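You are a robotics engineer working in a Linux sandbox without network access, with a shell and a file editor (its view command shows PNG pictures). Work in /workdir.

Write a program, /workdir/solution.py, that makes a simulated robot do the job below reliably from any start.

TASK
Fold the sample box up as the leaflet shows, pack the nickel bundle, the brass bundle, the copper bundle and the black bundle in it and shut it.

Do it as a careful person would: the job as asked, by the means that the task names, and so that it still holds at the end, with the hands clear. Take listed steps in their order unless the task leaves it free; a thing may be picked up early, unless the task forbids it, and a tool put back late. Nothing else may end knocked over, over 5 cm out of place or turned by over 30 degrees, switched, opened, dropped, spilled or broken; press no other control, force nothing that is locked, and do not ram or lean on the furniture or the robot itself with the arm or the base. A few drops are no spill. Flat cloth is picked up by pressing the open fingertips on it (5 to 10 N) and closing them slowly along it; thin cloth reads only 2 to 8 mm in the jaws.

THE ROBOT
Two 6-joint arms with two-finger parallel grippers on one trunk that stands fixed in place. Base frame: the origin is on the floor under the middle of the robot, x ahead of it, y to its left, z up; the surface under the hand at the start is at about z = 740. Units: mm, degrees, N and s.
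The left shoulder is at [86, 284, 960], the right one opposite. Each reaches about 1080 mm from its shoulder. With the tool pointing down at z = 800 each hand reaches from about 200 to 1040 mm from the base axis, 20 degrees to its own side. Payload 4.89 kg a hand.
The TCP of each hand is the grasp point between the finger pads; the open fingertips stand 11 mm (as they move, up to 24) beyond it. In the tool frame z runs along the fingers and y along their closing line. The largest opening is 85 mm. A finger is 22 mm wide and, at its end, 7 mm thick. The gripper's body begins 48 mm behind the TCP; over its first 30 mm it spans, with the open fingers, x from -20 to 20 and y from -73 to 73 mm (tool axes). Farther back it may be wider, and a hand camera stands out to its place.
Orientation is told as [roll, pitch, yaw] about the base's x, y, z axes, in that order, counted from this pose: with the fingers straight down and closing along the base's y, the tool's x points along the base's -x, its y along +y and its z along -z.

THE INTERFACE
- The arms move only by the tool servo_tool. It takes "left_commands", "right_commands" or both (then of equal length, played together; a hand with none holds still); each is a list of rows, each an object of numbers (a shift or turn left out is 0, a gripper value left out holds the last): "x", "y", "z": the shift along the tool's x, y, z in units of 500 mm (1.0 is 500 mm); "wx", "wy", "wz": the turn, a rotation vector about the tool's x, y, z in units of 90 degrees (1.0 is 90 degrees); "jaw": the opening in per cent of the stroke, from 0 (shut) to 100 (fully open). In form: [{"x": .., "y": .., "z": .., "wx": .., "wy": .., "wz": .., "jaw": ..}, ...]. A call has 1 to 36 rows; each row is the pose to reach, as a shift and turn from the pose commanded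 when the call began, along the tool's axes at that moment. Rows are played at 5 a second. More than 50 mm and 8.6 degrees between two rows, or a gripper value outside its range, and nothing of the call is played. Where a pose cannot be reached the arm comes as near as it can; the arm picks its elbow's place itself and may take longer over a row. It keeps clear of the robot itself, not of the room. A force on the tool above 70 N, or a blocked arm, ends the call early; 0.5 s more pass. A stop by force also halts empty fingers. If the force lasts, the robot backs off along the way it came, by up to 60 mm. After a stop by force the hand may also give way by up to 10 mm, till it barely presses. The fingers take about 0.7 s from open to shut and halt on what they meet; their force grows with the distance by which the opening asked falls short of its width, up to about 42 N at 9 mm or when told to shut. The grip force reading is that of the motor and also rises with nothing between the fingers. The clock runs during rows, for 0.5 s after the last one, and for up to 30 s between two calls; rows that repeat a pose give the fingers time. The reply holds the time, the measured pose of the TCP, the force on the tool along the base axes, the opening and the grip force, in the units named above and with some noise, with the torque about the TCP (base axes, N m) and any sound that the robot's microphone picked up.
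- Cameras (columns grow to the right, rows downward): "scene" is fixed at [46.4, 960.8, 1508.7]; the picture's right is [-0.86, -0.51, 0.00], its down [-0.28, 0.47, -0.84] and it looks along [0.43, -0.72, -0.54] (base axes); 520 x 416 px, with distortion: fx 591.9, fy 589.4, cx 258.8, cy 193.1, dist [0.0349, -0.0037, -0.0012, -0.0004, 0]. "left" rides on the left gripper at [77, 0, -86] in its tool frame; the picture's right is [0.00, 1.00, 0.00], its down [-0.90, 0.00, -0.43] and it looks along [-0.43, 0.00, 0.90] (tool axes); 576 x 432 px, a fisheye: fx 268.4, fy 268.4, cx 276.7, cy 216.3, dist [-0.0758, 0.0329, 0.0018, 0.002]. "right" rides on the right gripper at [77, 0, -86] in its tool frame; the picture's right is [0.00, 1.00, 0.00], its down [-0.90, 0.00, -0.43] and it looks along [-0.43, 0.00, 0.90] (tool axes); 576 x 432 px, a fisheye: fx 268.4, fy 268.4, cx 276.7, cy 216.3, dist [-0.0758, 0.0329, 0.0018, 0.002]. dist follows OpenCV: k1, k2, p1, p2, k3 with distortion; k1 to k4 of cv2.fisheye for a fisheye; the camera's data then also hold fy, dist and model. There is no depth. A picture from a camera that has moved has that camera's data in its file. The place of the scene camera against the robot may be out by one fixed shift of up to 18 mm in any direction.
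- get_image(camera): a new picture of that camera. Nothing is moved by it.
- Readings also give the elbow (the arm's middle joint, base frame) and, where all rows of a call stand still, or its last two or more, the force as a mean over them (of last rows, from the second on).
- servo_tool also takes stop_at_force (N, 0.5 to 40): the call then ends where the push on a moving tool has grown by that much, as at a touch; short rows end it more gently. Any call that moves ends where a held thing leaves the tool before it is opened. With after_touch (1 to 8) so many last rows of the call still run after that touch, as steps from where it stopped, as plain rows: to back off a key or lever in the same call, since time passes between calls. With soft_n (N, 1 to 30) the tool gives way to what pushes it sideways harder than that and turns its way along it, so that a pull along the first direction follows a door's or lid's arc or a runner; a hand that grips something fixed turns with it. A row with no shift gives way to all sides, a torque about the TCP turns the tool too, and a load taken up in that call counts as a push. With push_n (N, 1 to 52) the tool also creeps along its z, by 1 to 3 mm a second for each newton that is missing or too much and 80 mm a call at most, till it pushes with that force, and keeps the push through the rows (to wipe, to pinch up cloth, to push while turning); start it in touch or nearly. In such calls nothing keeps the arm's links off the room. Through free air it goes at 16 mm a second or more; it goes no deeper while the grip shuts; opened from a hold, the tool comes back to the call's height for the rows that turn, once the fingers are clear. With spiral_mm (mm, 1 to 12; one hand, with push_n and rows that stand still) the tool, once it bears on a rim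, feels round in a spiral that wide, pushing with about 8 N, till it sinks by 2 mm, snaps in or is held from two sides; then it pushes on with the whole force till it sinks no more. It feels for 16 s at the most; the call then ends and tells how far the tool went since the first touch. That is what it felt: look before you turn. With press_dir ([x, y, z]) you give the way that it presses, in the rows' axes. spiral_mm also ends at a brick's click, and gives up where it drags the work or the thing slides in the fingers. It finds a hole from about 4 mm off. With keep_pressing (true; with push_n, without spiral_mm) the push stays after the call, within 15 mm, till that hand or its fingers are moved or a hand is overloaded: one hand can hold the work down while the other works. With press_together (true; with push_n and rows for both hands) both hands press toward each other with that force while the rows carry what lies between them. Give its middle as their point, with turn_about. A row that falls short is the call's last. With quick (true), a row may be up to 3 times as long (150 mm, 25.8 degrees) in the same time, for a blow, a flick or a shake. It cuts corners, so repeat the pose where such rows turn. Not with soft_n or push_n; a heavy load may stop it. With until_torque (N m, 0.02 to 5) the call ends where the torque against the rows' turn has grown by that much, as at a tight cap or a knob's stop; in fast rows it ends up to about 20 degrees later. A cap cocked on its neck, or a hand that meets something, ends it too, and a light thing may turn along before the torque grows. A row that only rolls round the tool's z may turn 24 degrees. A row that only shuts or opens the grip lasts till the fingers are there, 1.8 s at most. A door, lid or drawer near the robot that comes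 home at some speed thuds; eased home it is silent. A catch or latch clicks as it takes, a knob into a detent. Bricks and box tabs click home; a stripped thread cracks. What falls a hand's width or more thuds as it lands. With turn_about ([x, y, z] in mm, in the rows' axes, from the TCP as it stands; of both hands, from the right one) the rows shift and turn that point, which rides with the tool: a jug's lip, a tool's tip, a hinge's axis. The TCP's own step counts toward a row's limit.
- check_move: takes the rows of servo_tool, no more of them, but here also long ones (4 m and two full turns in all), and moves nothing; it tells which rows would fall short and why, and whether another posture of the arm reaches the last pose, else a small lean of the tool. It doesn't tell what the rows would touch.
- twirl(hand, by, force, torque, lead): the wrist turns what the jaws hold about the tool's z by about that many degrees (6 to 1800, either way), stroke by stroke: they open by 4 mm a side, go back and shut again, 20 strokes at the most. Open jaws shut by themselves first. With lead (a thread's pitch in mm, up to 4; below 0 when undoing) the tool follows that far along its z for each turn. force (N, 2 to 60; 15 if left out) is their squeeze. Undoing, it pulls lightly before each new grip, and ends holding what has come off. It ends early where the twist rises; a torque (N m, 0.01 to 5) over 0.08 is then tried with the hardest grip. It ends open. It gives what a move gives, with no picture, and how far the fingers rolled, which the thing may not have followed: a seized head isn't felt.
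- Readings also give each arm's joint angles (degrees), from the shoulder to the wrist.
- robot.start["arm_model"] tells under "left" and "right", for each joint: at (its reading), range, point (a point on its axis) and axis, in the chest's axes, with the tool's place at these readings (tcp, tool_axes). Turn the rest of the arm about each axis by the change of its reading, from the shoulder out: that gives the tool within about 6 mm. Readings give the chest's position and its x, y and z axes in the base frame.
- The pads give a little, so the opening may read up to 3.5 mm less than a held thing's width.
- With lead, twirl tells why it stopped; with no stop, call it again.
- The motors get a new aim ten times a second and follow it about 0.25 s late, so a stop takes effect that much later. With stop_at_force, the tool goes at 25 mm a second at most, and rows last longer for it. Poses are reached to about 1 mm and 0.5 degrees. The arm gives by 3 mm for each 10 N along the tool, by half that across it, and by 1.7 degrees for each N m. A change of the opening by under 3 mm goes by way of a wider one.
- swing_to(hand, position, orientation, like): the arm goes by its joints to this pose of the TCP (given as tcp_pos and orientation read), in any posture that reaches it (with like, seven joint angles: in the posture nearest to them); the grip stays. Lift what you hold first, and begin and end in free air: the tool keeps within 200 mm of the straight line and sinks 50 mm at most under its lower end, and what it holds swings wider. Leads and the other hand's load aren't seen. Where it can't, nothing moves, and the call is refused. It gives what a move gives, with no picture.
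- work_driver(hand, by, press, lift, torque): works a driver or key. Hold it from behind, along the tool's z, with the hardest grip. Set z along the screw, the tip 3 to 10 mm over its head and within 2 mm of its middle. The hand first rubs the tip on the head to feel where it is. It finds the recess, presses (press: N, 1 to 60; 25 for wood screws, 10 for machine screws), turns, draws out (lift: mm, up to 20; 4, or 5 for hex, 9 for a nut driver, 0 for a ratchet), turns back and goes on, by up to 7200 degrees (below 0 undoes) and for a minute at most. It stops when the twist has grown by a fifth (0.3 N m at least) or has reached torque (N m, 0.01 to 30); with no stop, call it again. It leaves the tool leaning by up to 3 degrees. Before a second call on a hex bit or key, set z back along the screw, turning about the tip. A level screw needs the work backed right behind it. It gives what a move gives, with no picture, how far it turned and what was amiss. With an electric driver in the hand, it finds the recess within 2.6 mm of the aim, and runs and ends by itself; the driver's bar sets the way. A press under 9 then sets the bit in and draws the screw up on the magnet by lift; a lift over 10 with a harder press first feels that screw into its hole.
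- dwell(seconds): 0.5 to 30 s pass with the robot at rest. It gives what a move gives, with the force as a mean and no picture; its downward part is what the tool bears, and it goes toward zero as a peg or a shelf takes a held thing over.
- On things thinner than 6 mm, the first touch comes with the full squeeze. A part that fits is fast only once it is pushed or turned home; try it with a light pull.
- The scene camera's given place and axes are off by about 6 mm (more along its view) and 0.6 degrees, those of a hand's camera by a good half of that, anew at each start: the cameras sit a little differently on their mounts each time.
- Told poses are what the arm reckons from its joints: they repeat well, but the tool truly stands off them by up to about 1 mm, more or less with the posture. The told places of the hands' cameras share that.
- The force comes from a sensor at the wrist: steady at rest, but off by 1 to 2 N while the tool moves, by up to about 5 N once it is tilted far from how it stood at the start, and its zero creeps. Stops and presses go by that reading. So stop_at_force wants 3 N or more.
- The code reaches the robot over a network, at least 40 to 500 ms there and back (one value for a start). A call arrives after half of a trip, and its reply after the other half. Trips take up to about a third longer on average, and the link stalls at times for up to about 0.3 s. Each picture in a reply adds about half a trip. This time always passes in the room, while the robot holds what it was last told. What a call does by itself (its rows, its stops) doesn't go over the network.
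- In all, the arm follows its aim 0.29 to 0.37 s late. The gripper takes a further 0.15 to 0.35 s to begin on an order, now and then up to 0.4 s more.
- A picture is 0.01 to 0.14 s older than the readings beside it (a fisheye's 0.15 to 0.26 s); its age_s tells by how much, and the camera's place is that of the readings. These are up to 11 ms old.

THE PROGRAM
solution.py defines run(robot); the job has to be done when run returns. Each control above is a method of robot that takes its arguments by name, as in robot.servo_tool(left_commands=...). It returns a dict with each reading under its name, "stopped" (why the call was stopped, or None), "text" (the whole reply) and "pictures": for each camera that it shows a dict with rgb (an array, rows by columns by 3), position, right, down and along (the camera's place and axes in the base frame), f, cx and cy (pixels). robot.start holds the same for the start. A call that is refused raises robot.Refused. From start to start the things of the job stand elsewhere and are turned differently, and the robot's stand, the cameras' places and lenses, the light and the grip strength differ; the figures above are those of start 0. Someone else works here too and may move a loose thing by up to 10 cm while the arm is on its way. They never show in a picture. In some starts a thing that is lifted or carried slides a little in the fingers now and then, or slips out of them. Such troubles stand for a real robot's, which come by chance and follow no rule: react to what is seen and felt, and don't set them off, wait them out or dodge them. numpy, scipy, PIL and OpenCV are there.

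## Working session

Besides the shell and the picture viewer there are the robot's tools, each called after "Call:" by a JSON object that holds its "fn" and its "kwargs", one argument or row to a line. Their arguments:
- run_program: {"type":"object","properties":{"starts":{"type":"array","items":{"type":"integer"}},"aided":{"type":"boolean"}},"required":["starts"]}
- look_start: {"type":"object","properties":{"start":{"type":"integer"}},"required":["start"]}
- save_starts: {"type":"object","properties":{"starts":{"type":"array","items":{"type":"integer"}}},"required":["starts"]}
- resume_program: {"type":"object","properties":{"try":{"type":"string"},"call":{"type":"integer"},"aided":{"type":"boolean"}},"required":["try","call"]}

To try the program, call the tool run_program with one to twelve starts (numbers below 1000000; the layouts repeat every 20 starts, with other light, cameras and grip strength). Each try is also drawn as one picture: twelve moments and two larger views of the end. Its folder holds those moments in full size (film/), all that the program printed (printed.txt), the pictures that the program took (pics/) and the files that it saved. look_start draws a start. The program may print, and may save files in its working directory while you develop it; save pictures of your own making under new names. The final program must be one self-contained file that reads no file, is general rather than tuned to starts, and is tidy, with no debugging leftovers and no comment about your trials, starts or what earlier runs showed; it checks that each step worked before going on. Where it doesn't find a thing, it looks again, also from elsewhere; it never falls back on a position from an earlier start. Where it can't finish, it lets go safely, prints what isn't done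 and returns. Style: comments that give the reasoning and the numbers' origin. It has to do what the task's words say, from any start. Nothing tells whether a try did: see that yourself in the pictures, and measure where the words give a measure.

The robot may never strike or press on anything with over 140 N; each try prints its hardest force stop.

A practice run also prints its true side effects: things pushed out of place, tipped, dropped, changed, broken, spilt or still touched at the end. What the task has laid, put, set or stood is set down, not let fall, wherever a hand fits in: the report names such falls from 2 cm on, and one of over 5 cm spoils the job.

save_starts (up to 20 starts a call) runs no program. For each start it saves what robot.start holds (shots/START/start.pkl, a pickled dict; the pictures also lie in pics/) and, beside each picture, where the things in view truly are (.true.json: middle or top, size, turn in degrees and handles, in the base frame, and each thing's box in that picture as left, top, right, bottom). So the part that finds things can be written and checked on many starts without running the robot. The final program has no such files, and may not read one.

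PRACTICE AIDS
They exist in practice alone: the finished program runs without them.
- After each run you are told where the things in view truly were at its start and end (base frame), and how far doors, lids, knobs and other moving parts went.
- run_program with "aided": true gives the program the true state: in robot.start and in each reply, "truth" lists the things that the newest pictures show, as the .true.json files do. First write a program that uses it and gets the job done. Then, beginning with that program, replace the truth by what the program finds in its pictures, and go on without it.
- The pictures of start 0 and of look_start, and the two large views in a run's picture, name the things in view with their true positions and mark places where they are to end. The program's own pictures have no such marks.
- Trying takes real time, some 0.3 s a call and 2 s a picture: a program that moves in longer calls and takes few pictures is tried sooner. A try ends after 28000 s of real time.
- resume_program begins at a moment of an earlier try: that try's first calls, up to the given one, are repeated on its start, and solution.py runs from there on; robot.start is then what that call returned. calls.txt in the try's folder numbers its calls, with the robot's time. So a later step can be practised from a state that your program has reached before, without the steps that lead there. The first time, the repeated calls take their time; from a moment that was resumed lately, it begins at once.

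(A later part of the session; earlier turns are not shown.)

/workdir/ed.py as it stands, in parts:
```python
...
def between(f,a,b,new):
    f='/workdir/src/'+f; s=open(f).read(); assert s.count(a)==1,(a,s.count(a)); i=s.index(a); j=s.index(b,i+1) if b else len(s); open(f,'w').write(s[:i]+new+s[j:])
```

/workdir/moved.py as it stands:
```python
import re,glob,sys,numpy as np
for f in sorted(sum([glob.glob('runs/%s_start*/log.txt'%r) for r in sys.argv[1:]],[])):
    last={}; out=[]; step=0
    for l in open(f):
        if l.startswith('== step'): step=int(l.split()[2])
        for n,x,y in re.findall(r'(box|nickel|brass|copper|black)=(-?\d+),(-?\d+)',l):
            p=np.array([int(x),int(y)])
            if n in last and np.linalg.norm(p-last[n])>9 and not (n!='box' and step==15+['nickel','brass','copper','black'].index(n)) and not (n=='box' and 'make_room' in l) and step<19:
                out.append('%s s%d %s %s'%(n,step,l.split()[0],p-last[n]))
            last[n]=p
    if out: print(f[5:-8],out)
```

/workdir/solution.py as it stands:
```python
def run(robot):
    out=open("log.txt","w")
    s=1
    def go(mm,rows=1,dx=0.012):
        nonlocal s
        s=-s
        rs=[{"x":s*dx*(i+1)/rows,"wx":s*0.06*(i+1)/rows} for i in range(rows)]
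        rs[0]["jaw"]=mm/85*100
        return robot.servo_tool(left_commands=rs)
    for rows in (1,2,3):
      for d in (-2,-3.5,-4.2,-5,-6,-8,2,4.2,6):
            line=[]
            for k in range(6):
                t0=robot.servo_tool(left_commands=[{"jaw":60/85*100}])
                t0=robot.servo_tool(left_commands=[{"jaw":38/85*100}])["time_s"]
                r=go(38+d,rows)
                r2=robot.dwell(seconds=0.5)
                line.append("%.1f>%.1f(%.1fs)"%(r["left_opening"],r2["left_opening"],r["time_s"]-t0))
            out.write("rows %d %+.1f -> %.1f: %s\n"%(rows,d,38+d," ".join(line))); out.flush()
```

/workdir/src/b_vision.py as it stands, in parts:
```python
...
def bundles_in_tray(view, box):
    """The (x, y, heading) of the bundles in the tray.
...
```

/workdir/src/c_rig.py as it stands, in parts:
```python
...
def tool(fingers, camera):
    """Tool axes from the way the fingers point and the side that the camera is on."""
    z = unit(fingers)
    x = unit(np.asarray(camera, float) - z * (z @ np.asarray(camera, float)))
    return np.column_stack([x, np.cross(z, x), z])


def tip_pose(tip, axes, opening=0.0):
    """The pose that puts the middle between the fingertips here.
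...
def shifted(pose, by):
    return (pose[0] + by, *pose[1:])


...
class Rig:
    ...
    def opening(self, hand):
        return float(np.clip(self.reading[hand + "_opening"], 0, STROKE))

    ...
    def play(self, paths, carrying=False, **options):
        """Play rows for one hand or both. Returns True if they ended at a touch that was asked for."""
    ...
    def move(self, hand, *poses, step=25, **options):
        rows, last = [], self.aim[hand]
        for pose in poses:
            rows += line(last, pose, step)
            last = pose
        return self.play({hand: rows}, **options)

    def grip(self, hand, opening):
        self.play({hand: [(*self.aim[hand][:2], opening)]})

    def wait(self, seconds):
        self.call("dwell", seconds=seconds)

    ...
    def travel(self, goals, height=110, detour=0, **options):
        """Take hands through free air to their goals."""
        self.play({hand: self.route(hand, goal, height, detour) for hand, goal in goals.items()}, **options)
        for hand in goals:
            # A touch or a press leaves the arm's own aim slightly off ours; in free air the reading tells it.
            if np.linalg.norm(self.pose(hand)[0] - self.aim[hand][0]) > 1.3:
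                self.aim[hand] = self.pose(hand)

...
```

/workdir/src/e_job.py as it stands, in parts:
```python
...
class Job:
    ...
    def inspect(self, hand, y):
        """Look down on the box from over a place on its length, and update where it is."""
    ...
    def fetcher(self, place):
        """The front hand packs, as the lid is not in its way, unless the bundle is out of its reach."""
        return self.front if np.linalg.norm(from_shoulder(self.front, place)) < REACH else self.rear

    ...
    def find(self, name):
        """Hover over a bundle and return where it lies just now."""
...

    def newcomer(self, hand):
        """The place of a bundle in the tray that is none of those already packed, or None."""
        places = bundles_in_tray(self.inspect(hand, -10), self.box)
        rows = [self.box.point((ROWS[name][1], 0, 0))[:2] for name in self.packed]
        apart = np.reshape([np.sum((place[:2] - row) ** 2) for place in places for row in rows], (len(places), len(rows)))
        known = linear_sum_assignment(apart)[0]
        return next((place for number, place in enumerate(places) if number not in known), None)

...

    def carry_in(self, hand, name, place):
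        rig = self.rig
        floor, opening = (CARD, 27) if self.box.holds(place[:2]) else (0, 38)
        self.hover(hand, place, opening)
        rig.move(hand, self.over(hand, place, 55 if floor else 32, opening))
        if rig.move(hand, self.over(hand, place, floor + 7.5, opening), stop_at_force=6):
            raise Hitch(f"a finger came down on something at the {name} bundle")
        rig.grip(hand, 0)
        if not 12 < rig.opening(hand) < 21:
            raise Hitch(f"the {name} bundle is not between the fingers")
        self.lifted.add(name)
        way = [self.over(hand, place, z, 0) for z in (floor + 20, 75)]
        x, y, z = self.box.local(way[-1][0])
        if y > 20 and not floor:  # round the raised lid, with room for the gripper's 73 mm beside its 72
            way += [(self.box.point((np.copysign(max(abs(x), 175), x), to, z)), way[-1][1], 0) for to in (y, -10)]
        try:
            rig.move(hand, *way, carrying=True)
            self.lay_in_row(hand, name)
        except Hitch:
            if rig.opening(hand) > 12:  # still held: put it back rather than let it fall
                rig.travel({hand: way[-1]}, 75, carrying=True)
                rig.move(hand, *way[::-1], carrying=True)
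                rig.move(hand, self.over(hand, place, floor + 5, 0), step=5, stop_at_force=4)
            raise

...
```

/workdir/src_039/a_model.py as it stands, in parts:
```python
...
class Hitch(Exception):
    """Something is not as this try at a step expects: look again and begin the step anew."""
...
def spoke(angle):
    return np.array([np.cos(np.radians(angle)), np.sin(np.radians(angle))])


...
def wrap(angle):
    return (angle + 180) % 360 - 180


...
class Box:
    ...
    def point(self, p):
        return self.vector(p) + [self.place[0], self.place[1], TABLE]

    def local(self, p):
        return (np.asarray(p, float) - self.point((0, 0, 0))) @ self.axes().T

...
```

```bash
cd /workdir; cat runs/045_start*/log.txt
```

```text
rows 1 -2.0 -> 36.0: 36.5>36.5(1.5s) 35.5>35.5(1.5s) 35.5>35.5(1.6s) 50.9>36.5(1.7s) 35.5>35.5(1.5s) 35.5>35.5(1.5s)
rows 1 -3.5 -> 34.5: 34.9>34.9(1.6s) 34.9>34.9(1.5s) 34.9>34.9(1.5s) 34.9>34.9(1.5s) 34.9>34.9(1.6s) 34.9>34.9(1.5s)
rows 1 -4.2 -> 33.8: 33.6>33.6(1.6s) 33.6>33.6(1.5s) 33.6>33.6(1.6s) 33.6>33.6(1.5s) 33.6>33.6(1.6s) 33.6>33.6(1.5s)
rows 1 -5.0 -> 33.0: 32.6>32.6(1.6s) 32.6>32.6(1.5s) 32.6>32.6(1.6s) 32.6>32.6(1.5s) 32.6>32.6(1.5s) 32.6>32.6(1.5s)
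rows 1 -6.0 -> 32.0: 31.7>31.7(1.7s) 31.7>31.7(1.6s) 31.7>31.7(1.5s) 31.7>31.7(1.5s) 31.7>31.7(1.5s) 31.7>31.7(1.5s)
rows 1 -8.0 -> 30.0: 29.4>29.4(1.5s) 29.4>29.4(1.6s) 29.4>29.4(1.5s) 29.4>29.4(1.6s) 29.4>29.4(1.5s) 29.4>29.4(1.6s)
rows 1 +2.0 -> 40.0: 45.4>53.8(1.5s) 40.6>40.6(1.6s) 40.6>40.6(1.7s) 40.6>40.6(1.9s) 40.3>40.3(1.5s) 40.3>40.3(1.5s)
rows 1 +4.2 -> 42.2: 42.2>42.2(1.5s) 42.2>42.2(1.5s) 42.2>42.2(1.5s) 42.2>42.2(1.5s) 42.2>42.2(1.5s) 42.2>42.2(1.5s)
rows 1 +6.0 -> 44.0: 44.5>44.5(1.5s) 44.5>44.5(1.5s) 44.5>44.5(1.5s) 44.5>44.5(1.6s) 44.5>44.5(1.5s) 44.5>44.5(1.5s)
rows 2 -2.0 -> 36.0: 35.8>35.8(1.7s) 35.8>35.8(1.7s) 35.8>35.8(1.7s) 35.8>35.8(1.7s) 35.8>35.8(1.9s) 35.8>35.8(1.7s)
rows 2 -3.5 -> 34.5: 35.2>35.2(1.7s) 35.2>35.2(1.7s) 35.2>35.2(1.7s) 35.2>35.2(1.7s) 35.2>35.2(1.7s) 35.2>35.2(1.1s)
rows 2 -4.2 -> 33.8: 33.9>33.9(1.1s) 33.9>33.9(1.1s) 33.9>33.9(1.7s) 33.9>33.9(1.7s) 33.6>33.6(1.7s) 33.6>33.6(1.7s)
rows 2 -5.0 -> 33.0: 32.6>32.6(1.8s) 32.6>32.6(1.7s) 32.6>32.6(1.7s) 32.6>32.6(1.7s) 32.6>32.6(1.0s) 32.6>32.6(1.7s)
rows 2 -6.0 -> 32.0: 31.7>31.7(1.7s) 32.3>32.3(2.0s) 32.3>32.3(1.1s) 32.3>32.3(1.7s) 32.3>32.3(1.1s) 32.0>32.0(1.1s)
rows 2 -8.0 -> 30.0: 30.1>30.1(1.7s) 30.1>30.1(1.7s) 30.1>30.1(1.1s) 30.1>30.1(1.1s) 30.1>30.1(1.8s) 30.1>30.1(1.7s)
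rows 2 +2.0 -> 40.0: 40.0>40.0(1.8s) 40.0>40.0(1.9s) 40.0>40.0(2.0s) 40.3>40.3(1.7s) 40.3>40.3(1.9s) 40.3>40.3(1.7s)
rows 2 +4.2 -> 42.2: 42.2>42.2(1.7s) 42.2>42.2(1.7s) 42.2>42.2(1.1s) 42.2>42.2(1.1s) 42.2>42.2(1.7s) 42.2>42.2(1.2s)
rows 2 +6.0 -> 44.0: 44.5>44.5(1.7s) 44.5>44.5(1.8s) 44.5>44.5(1.7s) 44.5>44.5(1.1s) 44.5>44.5(1.1s) 44.5>44.5(1.1s)
rows 3 -2.0 -> 36.0: 36.5>36.5(1.9s) 36.5>36.5(1.9s) 35.8>35.8(1.3s) 35.8>35.8(1.9s) 35.8>35.8(1.9s) 35.8>35.8(1.9s)
rows 3 -3.5 -> 34.5: 33.9>33.9(1.3s) 33.9>33.9(1.9s) 33.9>33.9(1.2s) 33.9>33.9(1.9s) 33.9>33.9(1.3s) 34.6>34.6(2.0s)
rows 3 -4.2 -> 33.8: 34.6>34.6(1.3s) 34.6>34.6(1.3s) 34.6>34.6(1.3s) 34.6>34.6(2.0s) 34.6>34.6(1.3s) 34.6>34.6(1.9s)
rows 3 -5.0 -> 33.0: 33.3>33.3(1.3s) 33.3>33.3(1.3s) 33.3>33.3(1.3s) 33.3>33.3(1.3s) 33.3>33.3(1.5s) 33.3>33.3(1.9s)
rows 3 -6.0 -> 32.0: 32.3>32.3(1.3s) 32.3>32.3(1.9s) 32.3>32.3(1.9s) 32.3>32.3(1.3s) 32.3>32.3(1.3s) 32.3>32.3(1.9s)
rows 3 -8.0 -> 30.0: 30.4>30.4(1.3s) 30.4>30.4(1.3s) 30.4>30.4(1.2s) 30.4>30.4(1.3s) 30.4>30.4(1.3s) 30.4>30.4(1.3s)
rows 3 +2.0 -> 40.0: 40.3>40.3(2.0s) 40.3>40.3(1.9s) 40.6>40.6(1.9s) 40.6>40.6(1.9s) 39.7>39.7(2.0s) 40.0>40.0(1.9s)
rows 3 +4.2 -> 42.2: 41.9>41.9(1.3s) 41.9>41.9(1.3s) 41.9>41.9(1.3s) 41.9>41.9(1.3s) 41.9>41.9(1.3s) 41.9>41.9(1.3s)
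rows 3 +6.0 -> 44.0: 44.2>44.2(1.3s) 44.2>44.2(1.3s) 44.2>44.2(1.3s) 44.2>44.2(1.3s) 44.2>44.2(1.9s) 44.2>44.2(1.3s)
```

```bash
cd /workdir; python moved.py 043 2>&1 | tail -15; cat > /tmp/exp.py <<'EOF'

def run(robot):
    out=open("log.txt","w")
    rig=Rig(robot); T={}
    def upd():
        for t in rig.reading.get('truth',[]) or []: T[t['name']]=t
    def pl(n):
        upd(); t=T[n+' bundle']; return np.array([*t['centre'][:2],t['yaw']+90.])
    hand='left'
    def over(p,z,o):
        along=np.array([*spoke(p[2]),0]); cam=along*np.sign(along@[-1,0.35,0] or 1)
        return (*tip_pose((*p[:2],TABLE+z),tool(-UP,cam),17)[:2],o)
    A=pl('nickel'); home=pl('brass')
    rig.travel({'right':(np.array([380,-520,TABLE+290]),LEVEL,0.0)},210)
    rig.travel({hand:over(A,100,38)})
    rig.move(hand,over(A,7.5,38)); rig.grip(hand,0)
    S={'21.5':[21.5],'24':[24],'12,21.5':[12,21.5],'20':[20],'15,19':[15,19.5],'27':[27]}
    res={k:[] for k in S}; side=0
    for rep in range(7):
        for k,seq in S.items():
            B=pl('brass'); n=spoke(B[2]+90)
            want=1 if (B-home)[:2]@n>25 else -1 if (B-home)[:2]@n<-25 else (side or 1)
            P=np.r_[B[:2]+want*n*28,B[2]]
            if want!=side:
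                rig.move(hand,shifted(rig.aim[hand],50*UP)); rig.travel({hand:over(P,60,0)},50); side=want
            else:
                rig.move(hand,shifted(rig.aim[hand],3*UP),over(P,10.5,0),step=4)
            rig.move(hand,over(P,7.5,0),step=8)
            B0=pl('brass'); t0=rig.reading['time_s']
            for o in seq: rig.grip(hand,o)
            o1=rig.opening(hand); t1=rig.reading['time_s']; rig.wait(1)
            B1=pl('brass'); c=rig.tip(hand)[:2]
            res[k].append('%.1f>%.1f(j%.1f,%.1fs)'%(abs((B0[:2]-c)@n),abs((B1[:2]-c)@n),o1,t1-t0))
            rig.grip(hand,0)
            out.write('%s %s\n'%(k,res[k][-1])); out.flush()
    for k in S: out.write('== %s: %s\n'%(k,' '.join(res[k])))
    rig.grip(hand,25); rig.move(hand,shifted(rig.aim[hand],80*UP))
EOF
cat src/[a-d]_*.py /tmp/exp.py > solution.py; python -m pyflakes solution.py
```

```text
043_start202 ['nickel s16 #298 [10  0]']
043_start218 ['nickel s16 #273 [9 1]']
python3.13: No module named pyflakes
```

Call:
{"fn": "run_program", "kwargs": {
  "starts": [202],
  "aided": true
}}

```text
start 202: the program ran to its end; ended at 328 s after 233 calls; force stops 0; side effects: none; picture: runs/046_start202/film.png
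truly, at the start (base frame, mm): sample box middle [441.0, 4.0, 741.0], turned 176.0 degrees; nickel bundle middle [536.0, 225.0, 749.0], turned -155.0 degrees; sample box inside top [441.0, 3.0, 743.0], turned 176.0 degrees; brass bundle middle [590.0, 110.0, 749.0], turned -145.0 degrees; copper bundle middle [600.0, -64.0, 749.0], turned 160.0 degrees; black bundle middle [555.0, -167.0, 749.0], turned 28.0 degrees; sample box left lid wing middle [515.0, -181.0, 741.0], turned to 0.0 degrees (shut 90.0, open 0.0); sample box left front ear middle [546.0, 89.0, 741.0], turned to -0.0 degrees (shut 90.0, open 0.0); sample box left back ear middle [532.0, -93.0, 741.0], turned to 0.0 degrees (shut 90.0, open 0.0); sample box inner wall middle [451.0, 144.0, 741.0], turned to 0.0 degrees (shut 90.0, open 0.0); sample box lid middle [427.0, -171.0, 741.0], turned to 0.0 degrees (shut 90.0, open 0.0); sample box wall top middle [450.0, 120.0, 741.0], turned to -0.0 degrees (shut 90.0, open 0.0); sample box back wall middle [434.0, -86.0, 741.0], turned to -0.0 degrees (shut 90.0, open 0.0); sample box front wall middle [448.0, 95.0, 741.0], turned to -0.0 degrees (shut 90.0, open 0.0); sample box lid flap middle [421.0, -252.0, 741.0], turned to 0.0 degrees (shut 90.0, open 0.0); sample box left side middle [539.0, -3.0, 741.0], turned to 0.0 degrees (shut 90.0, open 0.0)
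truly, at the end (base frame, mm): sample box middle [431.0, -4.0, 742.0], turned 177.0 degrees; nickel bundle middle [635.0, 139.0, 749.0], turned -146.0 degrees; sample box inside top [431.0, -5.0, 743.0], turned 177.0 degrees; brass bundle middle [610.0, 124.0, 749.0], turned -146.0 degrees; copper bundle middle [600.0, -64.0, 749.0], turned 160.0 degrees; black bundle middle [555.0, -167.0, 749.0], turned 28.0 degrees; sample box left front ear middle [535.0, 84.0, 742.0], turned to -0.0 degrees (shut 90.0, open 0.0); sample box left side middle [529.0, -9.0, 742.0], turned to -0.3 degrees (shut 90.0, open 0.0); sample box inner wall middle [439.0, 136.0, 742.0], turned to -0.0 degrees (shut 90.0, open 0.0); box leaflet middle [778.0, -35.0, 873.0], turned -88.0 degrees; sample box wall top middle [438.0, 112.0, 742.0], turned to -0.0 degrees (shut 90.0, open 0.0); sample box front wall middle [437.0, 87.0, 742.0], turned to 0.1 degrees (shut 90.0, open 0.0); yellow cloth middle [382.0, -542.0, 756.0], its own corners [[397.0, -382.0, 741.0], [376.0, -466.0, 741.0], [285.0, -656.0, 741.0], [459.0, -548.0, 741.0]], 36% lying open; sample box left back ear middle [524.0, -99.0, 742.0], turned to -0.0 degrees (shut 90.0, open 0.0); sample box right front ear middle [339.0, 95.0, 742.0], turned to 0.1 degrees (shut 90.0, open 0.0); sample box back wall middle [426.0, -94.0, 742.0], turned to -0.1 degrees (shut 90.0, open 0.0)
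truly, parts that move: sample box left lid wing turns from 90 (shut) to 0 (open) degrees: 0 at the start, 0 to 0 on the way, 0 at the end; sample box left front ear turns from 90 (shut) to 0 (open) degrees: -0 at the start, -0.9 to -0 on the way, -0 at the end; sample box left back ear turns from 90 (shut) to 0 (open) degrees: 0 at the start, 0 to 0 on the way, -0 at the end; sample box inner wall turns from 90 (shut) to 0 (open) degrees: 0 at the start, 0 to 0 on the way, -0 at the end; sample box lid turns from 90 (shut) to 0 (open) degrees: 0 at the start, 0 to 0 on the way, 0 at the end; sample box wall top turns from 90 (shut) to 0 (open) degrees: -0 at the start, -0 to -0 on the way, -0 at the end; sample box back wall turns from 90 (shut) to 0 (open) degrees: -0 at the start, -0.2 to -0 on the way, -0.1 at the end; sample box front wall turns from 90 (shut) to 0 (open) degrees: -0 at the start, -0 to 0.1 on the way, 0.1 at the end
```

```bash
cd /workdir; grep == runs/046_start*/log.txt || cat runs/046_start*/log.txt
```

```text
== 21.5: 27.6>27.6(j21.8,1.9s) 29.2>29.2(j22.1,1.7s) 29.4>32.2(j22.1,2.1s) 29.3>29.3(j22.1,1.7s) 29.1>31.8(j22.1,1.9s) 28.4>32.0(j21.1,1.9s) 28.5>29.9(j22.1,2.1s)
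== 24: 27.6>27.6(j24.0,1.7s) 28.8>28.8(j24.0,1.7s) 28.9>28.9(j24.0,2.1s) 29.1>29.1(j24.0,1.7s) 28.8>32.4(j24.0,1.9s) 28.6>28.6(j24.0,1.5s) 28.5>30.7(j24.0,2.3s)
== 12,21.5: 27.6>27.6(j21.1,3.6s) 28.8>32.4(j21.1,3.7s) 28.8>31.1(j21.1,3.6s) 29.0>31.3(j21.1,3.6s) 28.7>28.7(j22.1,3.0s) 27.8>32.2(j21.8,3.5s) 28.4>32.0(j21.1,3.7s)
== 20: 27.7>30.5(j19.8,2.0s) 29.2>29.2(j19.8,1.9s) 29.1>29.1(j19.8,2.4s) 28.0>28.0(j19.8,2.8s) 28.1>31.7(j19.8,2.0s) 28.6>29.9(j20.5,1.9s) 28.4>32.0(j19.8,2.0s)
== 15,19: 29.0>31.2(j19.5,3.5s) 29.2>31.4(j19.2,3.5s) 29.2>31.9(j19.8,3.5s) 27.9>31.5(j19.5,3.7s) 28.4>32.0(j19.2,3.5s) 28.9>32.6(j19.2,3.5s) 28.7>32.3(j19.8,3.5s)
== 27: 28.1>30.3(j26.9,2.1s) 29.5>29.5(j26.9,1.7s) 29.2>31.4(j26.9,1.7s) 29.1>31.4(j26.9,1.7s) 28.7>30.0(j26.9,1.7s) 28.6>30.8(j26.9,1.7s) 28.1>29.0(j26.9,2.1s)
```

```bash
cd /workdir; cat > /tmp/exp.py <<'EOF'

def run(robot):
    out=open("log.txt","w")
    rig=Rig(robot); T={}
    def upd():
        for t in rig.reading.get('truth',[]) or []: T[t['name']]=t
    def pl(n):
        upd(); t=T[n+' bundle']; return np.array([*t['centre'][:2],t['yaw']+90.])
    hand='left'
    def over(p,z,o):
        along=np.array([*spoke(p[2]),0]); cam=along*np.sign(along@[-1,0.35,0] or 1)
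        return (*tip_pose((*p[:2],TABLE+z),tool(-UP,cam),38)[:2],o)
    home=pl('nickel')
    rig.travel({'right':(np.array([380,-520,TABLE+290]),LEVEL,0.0)},210)
    rig.travel({hand:over(home,100,60)})
    S=[(d,rows,g) for g in ('out','in') for d,rows in ((4.2,2),(4.2,0),(6,2),(7,1),(9,2),(9,0))]
    res={k:[] for k in S}; side=1
    for rep in range(8):
        for k in S:
            d,rows,g=k
            B=pl('nickel'); n=spoke(B[2]+90)
            side=1 if (B-home)[:2]@n>0 else -1
            dist=19+8.8+8.5+1.5 if g=='out' else (38-d)/2-8.5-1.5
            P=np.r_[B[:2]+side*n*dist*(1 if g=='out' else -1),B[2]]
            rig.move(hand,over(P,40,60)); rig.grip(hand,38); rig.move(hand,over(P,7.5,38),step=17)
            B0=pl('nickel'); t0=rig.reading['time_s']
            if rows: rig.play({hand:[over(P,7.5+2*(i+1),38-d) for i in range(rows)]})
            else: rig.grip(hand,38-d)
            o1=rig.opening(hand); t1=rig.reading['time_s']; rig.wait(1)
            B1=pl('nickel')
            res[k].append('%.1f(%.1fs)'%(abs((B1-B0)[:2]@n),t1-t0))
            rig.move(hand,shifted(rig.aim[hand],33*UP),step=40)
            out.write('%s %s\n'%(k,res[k][-1])); out.flush()
    for k in S: out.write('== %s: %s\n'%(k,' '.join(res[k])))
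EOF
cat src/[a-d]_*.py /tmp/exp.py > solution.py
```

```text
(no output)
```

Call:
{"fn": "run_program", "kwargs": {
  "starts": [213],
  "aided": true
}}

```text
start 213: the program ran to its end; ended at 820 s after 578 calls; force stops 0; side effects: none; picture: runs/047_start213/film.png
truly, at the start (base frame, mm): sample box middle [446.0, -1.0, 741.0], turned 153.0 degrees; nickel bundle middle [673.0, 295.0, 749.0], turned 77.0 degrees; sample box inside top [445.0, -3.0, 743.0], turned 153.0 degrees; brass bundle middle [676.0, 54.0, 749.0], turned 164.0 degrees; copper bundle middle [646.0, -51.0, 749.0], turned -164.0 degrees; black bundle middle [590.0, -180.0, 749.0], turned -20.0 degrees; sample box inner wall middle [510.0, 124.0, 741.0], turned to 0.0 degrees (shut 90.0, open 0.0); sample box left back ear middle [492.0, -126.0, 741.0], turned to 0.0 degrees (shut 90.0, open 0.0); sample box wall top middle [498.0, 102.0, 741.0], turned to 0.0 degrees (shut 90.0, open 0.0); sample box left lid wing middle [443.0, -201.0, 741.0], turned to 0.0 degrees (shut 90.0, open 0.0); sample box front wall middle [487.0, 80.0, 741.0], turned to -0.0 degrees (shut 90.0, open 0.0); sample box right front ear middle [401.0, 126.0, 741.0], turned to -0.0 degrees (shut 90.0, open 0.0); sample box left side middle [533.0, -46.0, 741.0], turned to -0.0 degrees (shut 90.0, open 0.0); sample box left front ear middle [575.0, 37.0, 741.0], turned to -0.0 degrees (shut 90.0, open 0.0); sample box back wall middle [405.0, -82.0, 741.0], turned to -0.0 degrees (shut 90.0, open 0.0); sample box lid middle [366.0, -158.0, 741.0], turned to 0.0 degrees (shut 90.0, open 0.0)
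truly, at the end (base frame, mm): sample box middle [446.0, -1.0, 741.0], turned 153.0 degrees; nickel bundle middle [675.0, 225.0, 749.0], turned -104.0 degrees; sample box inside top [445.0, -3.0, 743.0], turned 153.0 degrees; brass bundle middle [676.0, 54.0, 749.0], turned 164.0 degrees; copper bundle middle [646.0, -51.0, 749.0], turned -164.0 degrees; black bundle middle [590.0, -180.0, 749.0], turned -20.0 degrees; sample box inner wall middle [510.0, 124.0, 741.0], turned to 0.0 degrees (shut 90.0, open 0.0); sample box left front ear middle [575.0, 37.0, 741.0], turned to -0.0 degrees (shut 90.0, open 0.0); sample box wall top middle [498.0, 102.0, 741.0], turned to 0.0 degrees (shut 90.0, open 0.0); sample box front wall middle [487.0, 80.0, 741.0], turned to -0.0 degrees (shut 90.0, open 0.0); box leaflet middle [856.0, -3.0, 873.0], turned -86.0 degrees; yellow cloth middle [482.0, -492.0, 756.0], its own corners [[497.0, -332.0, 741.0], [476.0, -416.0, 741.0], [385.0, -606.0, 741.0], [559.0, -498.0, 741.0]], 36% lying open; sample box right front ear middle [401.0, 126.0, 741.0], turned to -0.0 degrees (shut 90.0, open 0.0); sample box left side middle [533.0, -46.0, 741.0], turned to -0.0 degrees (shut 90.0, open 0.0); sample box right side middle [358.0, 43.0, 741.0], turned to 0.0 degrees (shut 90.0, open 0.0); sample box left back ear middle [492.0, -126.0, 741.0], turned to 0.0 degrees (shut 90.0, open 0.0)
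truly, parts that move: sample box inner wall turns from 90 (shut) to 0 (open) degrees: 0 at the start, 0 to 0 on the way, 0 at the end; sample box left back ear turns from 90 (shut) to 0 (open) degrees: 0 at the start, 0 to 0 on the way, 0 at the end; sample box wall top turns from 90 (shut) to 0 (open) degrees: 0 at the start, 0 to 0 on the way, 0 at the end; sample box left lid wing turns from 90 (shut) to 0 (open) degrees: 0 at the start, 0 to 0 on the way, 0 at the end; sample box front wall turns from 90 (shut) to 0 (open) degrees: -0 at the start, -0 to -0 on the way, -0 at the end; sample box right front ear turns from 90 (shut) to 0 (open) degrees: -0 at the start, -0 to -0 on the way, -0 at the end; sample box left side turns from 90 (shut) to 0 (open) degrees: -0 at the start, -0 to -0 on the way, -0 at the end; sample box left front ear turns from 90 (shut) to 0 (open) degrees: -0 at the start, -0 to -0 on the way, -0 at the end
```

```bash
cd /workdir; grep == runs/047_start*/log.txt || cat runs/047_start*/log.txt
```

```text
== (4.2, 2, 'out'): 0.2(2.1s) 1.0(1.2s) 1.2(1.8s) 0.2(2.0s) 0.0(1.9s) 1.2(1.8s) 1.0(1.8s) 0.0(2.1s)
== (4.2, 0, 'out'): 1.2(2.1s) 2.2(2.1s) 2.2(2.2s) 1.0(2.0s) 0.0(1.8s) 1.0(2.1s) 0.2(2.0s) 1.0(1.2s)
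== (6, 2, 'out'): 0.9(2.0s) 1.0(1.2s) 4.1(1.2s) 1.0(1.8s) 1.9(1.8s) 1.0(1.9s) 1.9(1.8s) 1.0(1.8s)
== (7, 1, 'out'): 2.2(1.7s) 1.9(1.7s) 0.9(1.6s) 1.9(1.6s) 1.9(1.6s) 1.9(1.7s) 1.9(1.6s) 2.2(1.6s)
== (9, 2, 'out'): 1.9(1.8s) 3.2(1.1s) 1.9(1.9s) 2.9(1.8s) 1.9(1.1s) 2.2(1.2s) 3.2(1.1s) 1.9(1.2s)
== (9, 0, 'out'): 2.9(1.3s) 3.2(1.2s) 2.9(1.4s) 2.9(1.3s) 2.2(1.3s) 3.1(1.4s) 1.9(1.4s) 3.2(1.4s)
== (4.2, 2, 'in'): 0.0(1.2s) 0.0(1.8s) 0.0(1.9s) 0.0(2.0s) 0.0(1.2s) 0.0(2.1s) 0.0(1.1s) 0.0(1.8s)
== (4.2, 0, 'in'): 0.0(1.2s) 0.0(1.8s) 0.0(1.5s) 0.0(1.8s) 0.0(2.1s) 0.0(1.2s) 0.0(1.8s) 0.0(1.6s)
== (6, 2, 'in'): 0.0(1.8s) 0.0(1.2s) 0.0(1.9s) 0.0(1.8s) 0.0(1.9s) 0.0(1.9s) 0.0(1.2s) 0.0(1.9s)
== (7, 1, 'in'): 0.0(1.6s) 0.0(1.7s) 0.0(1.6s) 0.0(1.6s) 0.0(1.6s) 0.0(1.6s) 0.0(1.6s) 0.0(1.7s)
== (9, 2, 'in'): 0.0(1.8s) 0.0(1.2s) 0.0(1.2s) 0.0(1.9s) 0.0(1.2s) 0.0(1.2s) 0.0(1.2s) 0.0(1.8s)
== (9, 0, 'in'): 0.0(1.3s) 0.0(1.4s) 0.0(1.2s) 0.0(1.7s) 0.0(1.4s) 0.0(1.3s) 0.0(1.3s) 0.0(1.3s)
```

```bash
cd /workdir; cat > /tmp/e.py <<'EOF'
import sys; sys.path.insert(0,'/workdir')
from ed import *
between('e_job.py',"# Each bundle's row in the tray","\n\n\nclass Job",
'''# Each bundle's row in the tray, as the X at which it comes down and the X to which it is then slid to leave the next
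# one's fingers room. Opening fingers can shove a neighbour to 43 mm from their middle, and the wings come down at
# X = +-66, so no bundle is let go within 44 mm of a place beyond X = +-54 that has a bundle between.
ROWS = {"nickel": (-41, -41), "brass": (0, -10), "copper": (28, 12), "black": (45, 45)}''')
EOF
cat ed.py
```

```text
def sub(f,a,b):
    f='/workdir/src/'+f; s=open(f).read(); assert s.count(a)==1,(f,s.count(a),a); open(f,'w').write(s.replace(a,b))
def between(f,a,b,new):
    f='/workdir/src/'+f; s=open(f).read(); assert s.count(a)==1,(a,s.count(a)); i=s.index(a); j=s.index(b,i+1) if b else len(s); open(f,'w').write(s[:i]+new+s[j:])
```

```bash
cd /workdir; cp -r src src_043; cat > /tmp/e.py <<'EOF'
import sys; sys.path.insert(0,'/workdir')
from ed import *
between('e_job.py',"# Each bundle's row in the tray","\n\n\nclass Job",
'''# Each bundle's row in the tray: the X at which it comes down, and the X to which it is then slid to leave room for
# the next. Opening fingers can shove the neighbour to 43 mm from their middle, so the tray is filled from one wall
# to the other, and the second row is far enough in to keep the first clear of the wing that comes down at X = -66.
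ROWS = {"nickel": (-41, -41), "brass": (0, -10), "copper": (28, 12), "black": (45, 45)}''')
between('e_job.py',"    def newcomer(","    def carry_in(",
'''    def in_tray(self, hand, name):
        """Where this bundle lies in the tray, or None. Those packed before it are told from it by their rows."""
        places = bundles_in_tray(self.inspect(hand, -10), self.box)
        rows = [self.box.point((ROWS[each][1], 0, 0))[:2] for each in (*self.packed, name)]
        apart = np.reshape([np.sum((place[:2] - row) ** 2) for place in places for row in rows], (len(places), len(rows)))
        return next((places[number] for number, row in zip(*linear_sum_assignment(apart)) if row == len(self.packed)), None)

    def in_row(self, name, place, askew=90):
        off = self.box.local([*place[:2], TABLE])[:2] - (ROWS[name][1], 2)
        return np.all(abs(off) < (11, 17)) and abs(wrap(2 * (place[2] - self.box.place[2]))) <= 2 * askew

    def pack(self, name):
        """Lay a bundle in its row. One that has slipped from the fingers is looked for in the tray first."""
        place = self.in_tray(self.front, name) if name in self.lifted else None
        if place is None or not self.in_row(name, place, askew=15):
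            place = self.find(name) if place is None else place
            hand = self.fetcher(place)
            self.carry_in(hand, name, place)
            place = self.in_tray(hand, name)
            if place is None or not self.in_row(name, place):
                raise Hitch(f"the {name} bundle does not lie in its row")
        self.bundles.pop(name, None)
        self.packed.append(name)

''')
EOF
python /tmp/e.py; ./mk; python fake.py 2>&1 | tail -5; grep -n "measure_bend\|newcomer\|bundles_in_tray" fake.py
```

```text
!! HITCH the lid does not stay shut
!! HITCH the lid does not stay shut
!! HITCH the lid does not stay shut
!! FAILED shut the lid Hitch('the lid does not stay shut') 
```

```bash
cd /workdir; cat fake.py | head -60
```

```text
# dry run without physics: catches coding errors and too-long rows
import sys,numpy as np,pickle
from scipy.spatial.transform import Rotation as Ro
src=open('solution.py').read(); G={}; import os; os.makedirs('/tmp/fk',exist_ok=True); os.chdir('/tmp/fk'); exec(compile(src,'solution.py','exec'),G)
L=G['LEVEL']
class Fake:
    class Refused(Exception): pass
    def __init__(s,place):
        s.p={'left':(np.array([600,300,1000.]),L),'right':(np.array([600,-300,1000.]),L)}; s.j={'left':85,'right':85}; s.t=0; s.F=np.zeros(3); s.start=s.rd(); s.place=place; s.worst={}
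    def rd(s,**k):
        r=dict(time_s=s.t,stopped=None,text='heard: click',pictures={'left':None,'right':None})
        for h,(p,R) in s.p.items(): r.update({h+'_tcp_pos':p,h+'_orientation':Ro.from_matrix(R@L).as_euler('xyz',degrees=True),h+'_contact_force':s.F,h+'_opening':s.j[h]})
        return r
    def servo_tool(s,**k):
        import traceback; names=[x.name for x in traceback.extract_stack()]
        for h in s.p:
            rows=k.get(h+'_commands')
            if not rows: continue
            assert len(rows)<=36; p0,R0=s.p[h]
            for r in rows:
                p=p0+R0@np.array([r['x'],r['y'],r['z']])*500; R=R0@Ro.from_rotvec(np.array([r['wx'],r['wy'],r['wz']])*np.pi/2).as_matrix()
                d=np.linalg.norm(p-s.p[h][0]); a=np.degrees(Ro.from_matrix(s.p[h][1].T@R).magnitude())
                assert d<50 and a<8.6,(d,a); s.p[h]=(p,R)
                if 'jaw' in r: s.j[h]=r['jaw']*.85
            if 'grip' in names and s.j[h]==0: s.j[h]=17 if 'pack' in names else 9 if 'latch_front_wall' in names else 3
            n=len(rows)
            s.F=np.zeros(3)
            if 'lift_edge' in names and s.p[h][0][2]<765:
                f=sys._getframe()
                while f.f_code.co_name!='lift_edge': f=f.f_back
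                s.F=f.f_locals['self'].box.vector(f.f_locals['out'])*15
        s.t+=n*.2+.8; return s.rd()
    def dwell(s,seconds): s.t+=seconds; return s.rd()
    def get_image(s,camera): s.t+=1; return s.rd()
    def check_move(s,**k): return s.rd()
for place in((410,65,270),(458,-19,55)):
    class V:
        def __init__(s,p,h,*a): s.hand=h; s.eye=np.zeros(3)
    G['View']=V; G['search_box']=lambda *a:place; G['_fit']=lambda v,b,*a,**k:(b,1)
    G['_mb']=lambda v,b,n,a:80 if 'side' in n else b.bend[n]
    G['_fb']=lambda *a:{n:np.array([620,150-100*i,40*i+.5]) for i,n in enumerate(G['BUNDLES'])}
    G['_bt']=lambda v,b:[np.r_[b.point((G['ROWS'][n][1],0,0))[:2],b.place[2]] for n in G['BUNDLES'] if n in G['SPY'].job.lifted]
    G['_fit']=lambda v,b,*a,**k:(b,0 if len(v)==4 and v[0].hand in sys.argv else 1)
    G['run'](Fake(place))
print(''.join(l for l in open('log.txt') if l[:4] in('== D','!! H','!! F') or l[0] not in '# =' or l.startswith('  File'))[:5000])
```

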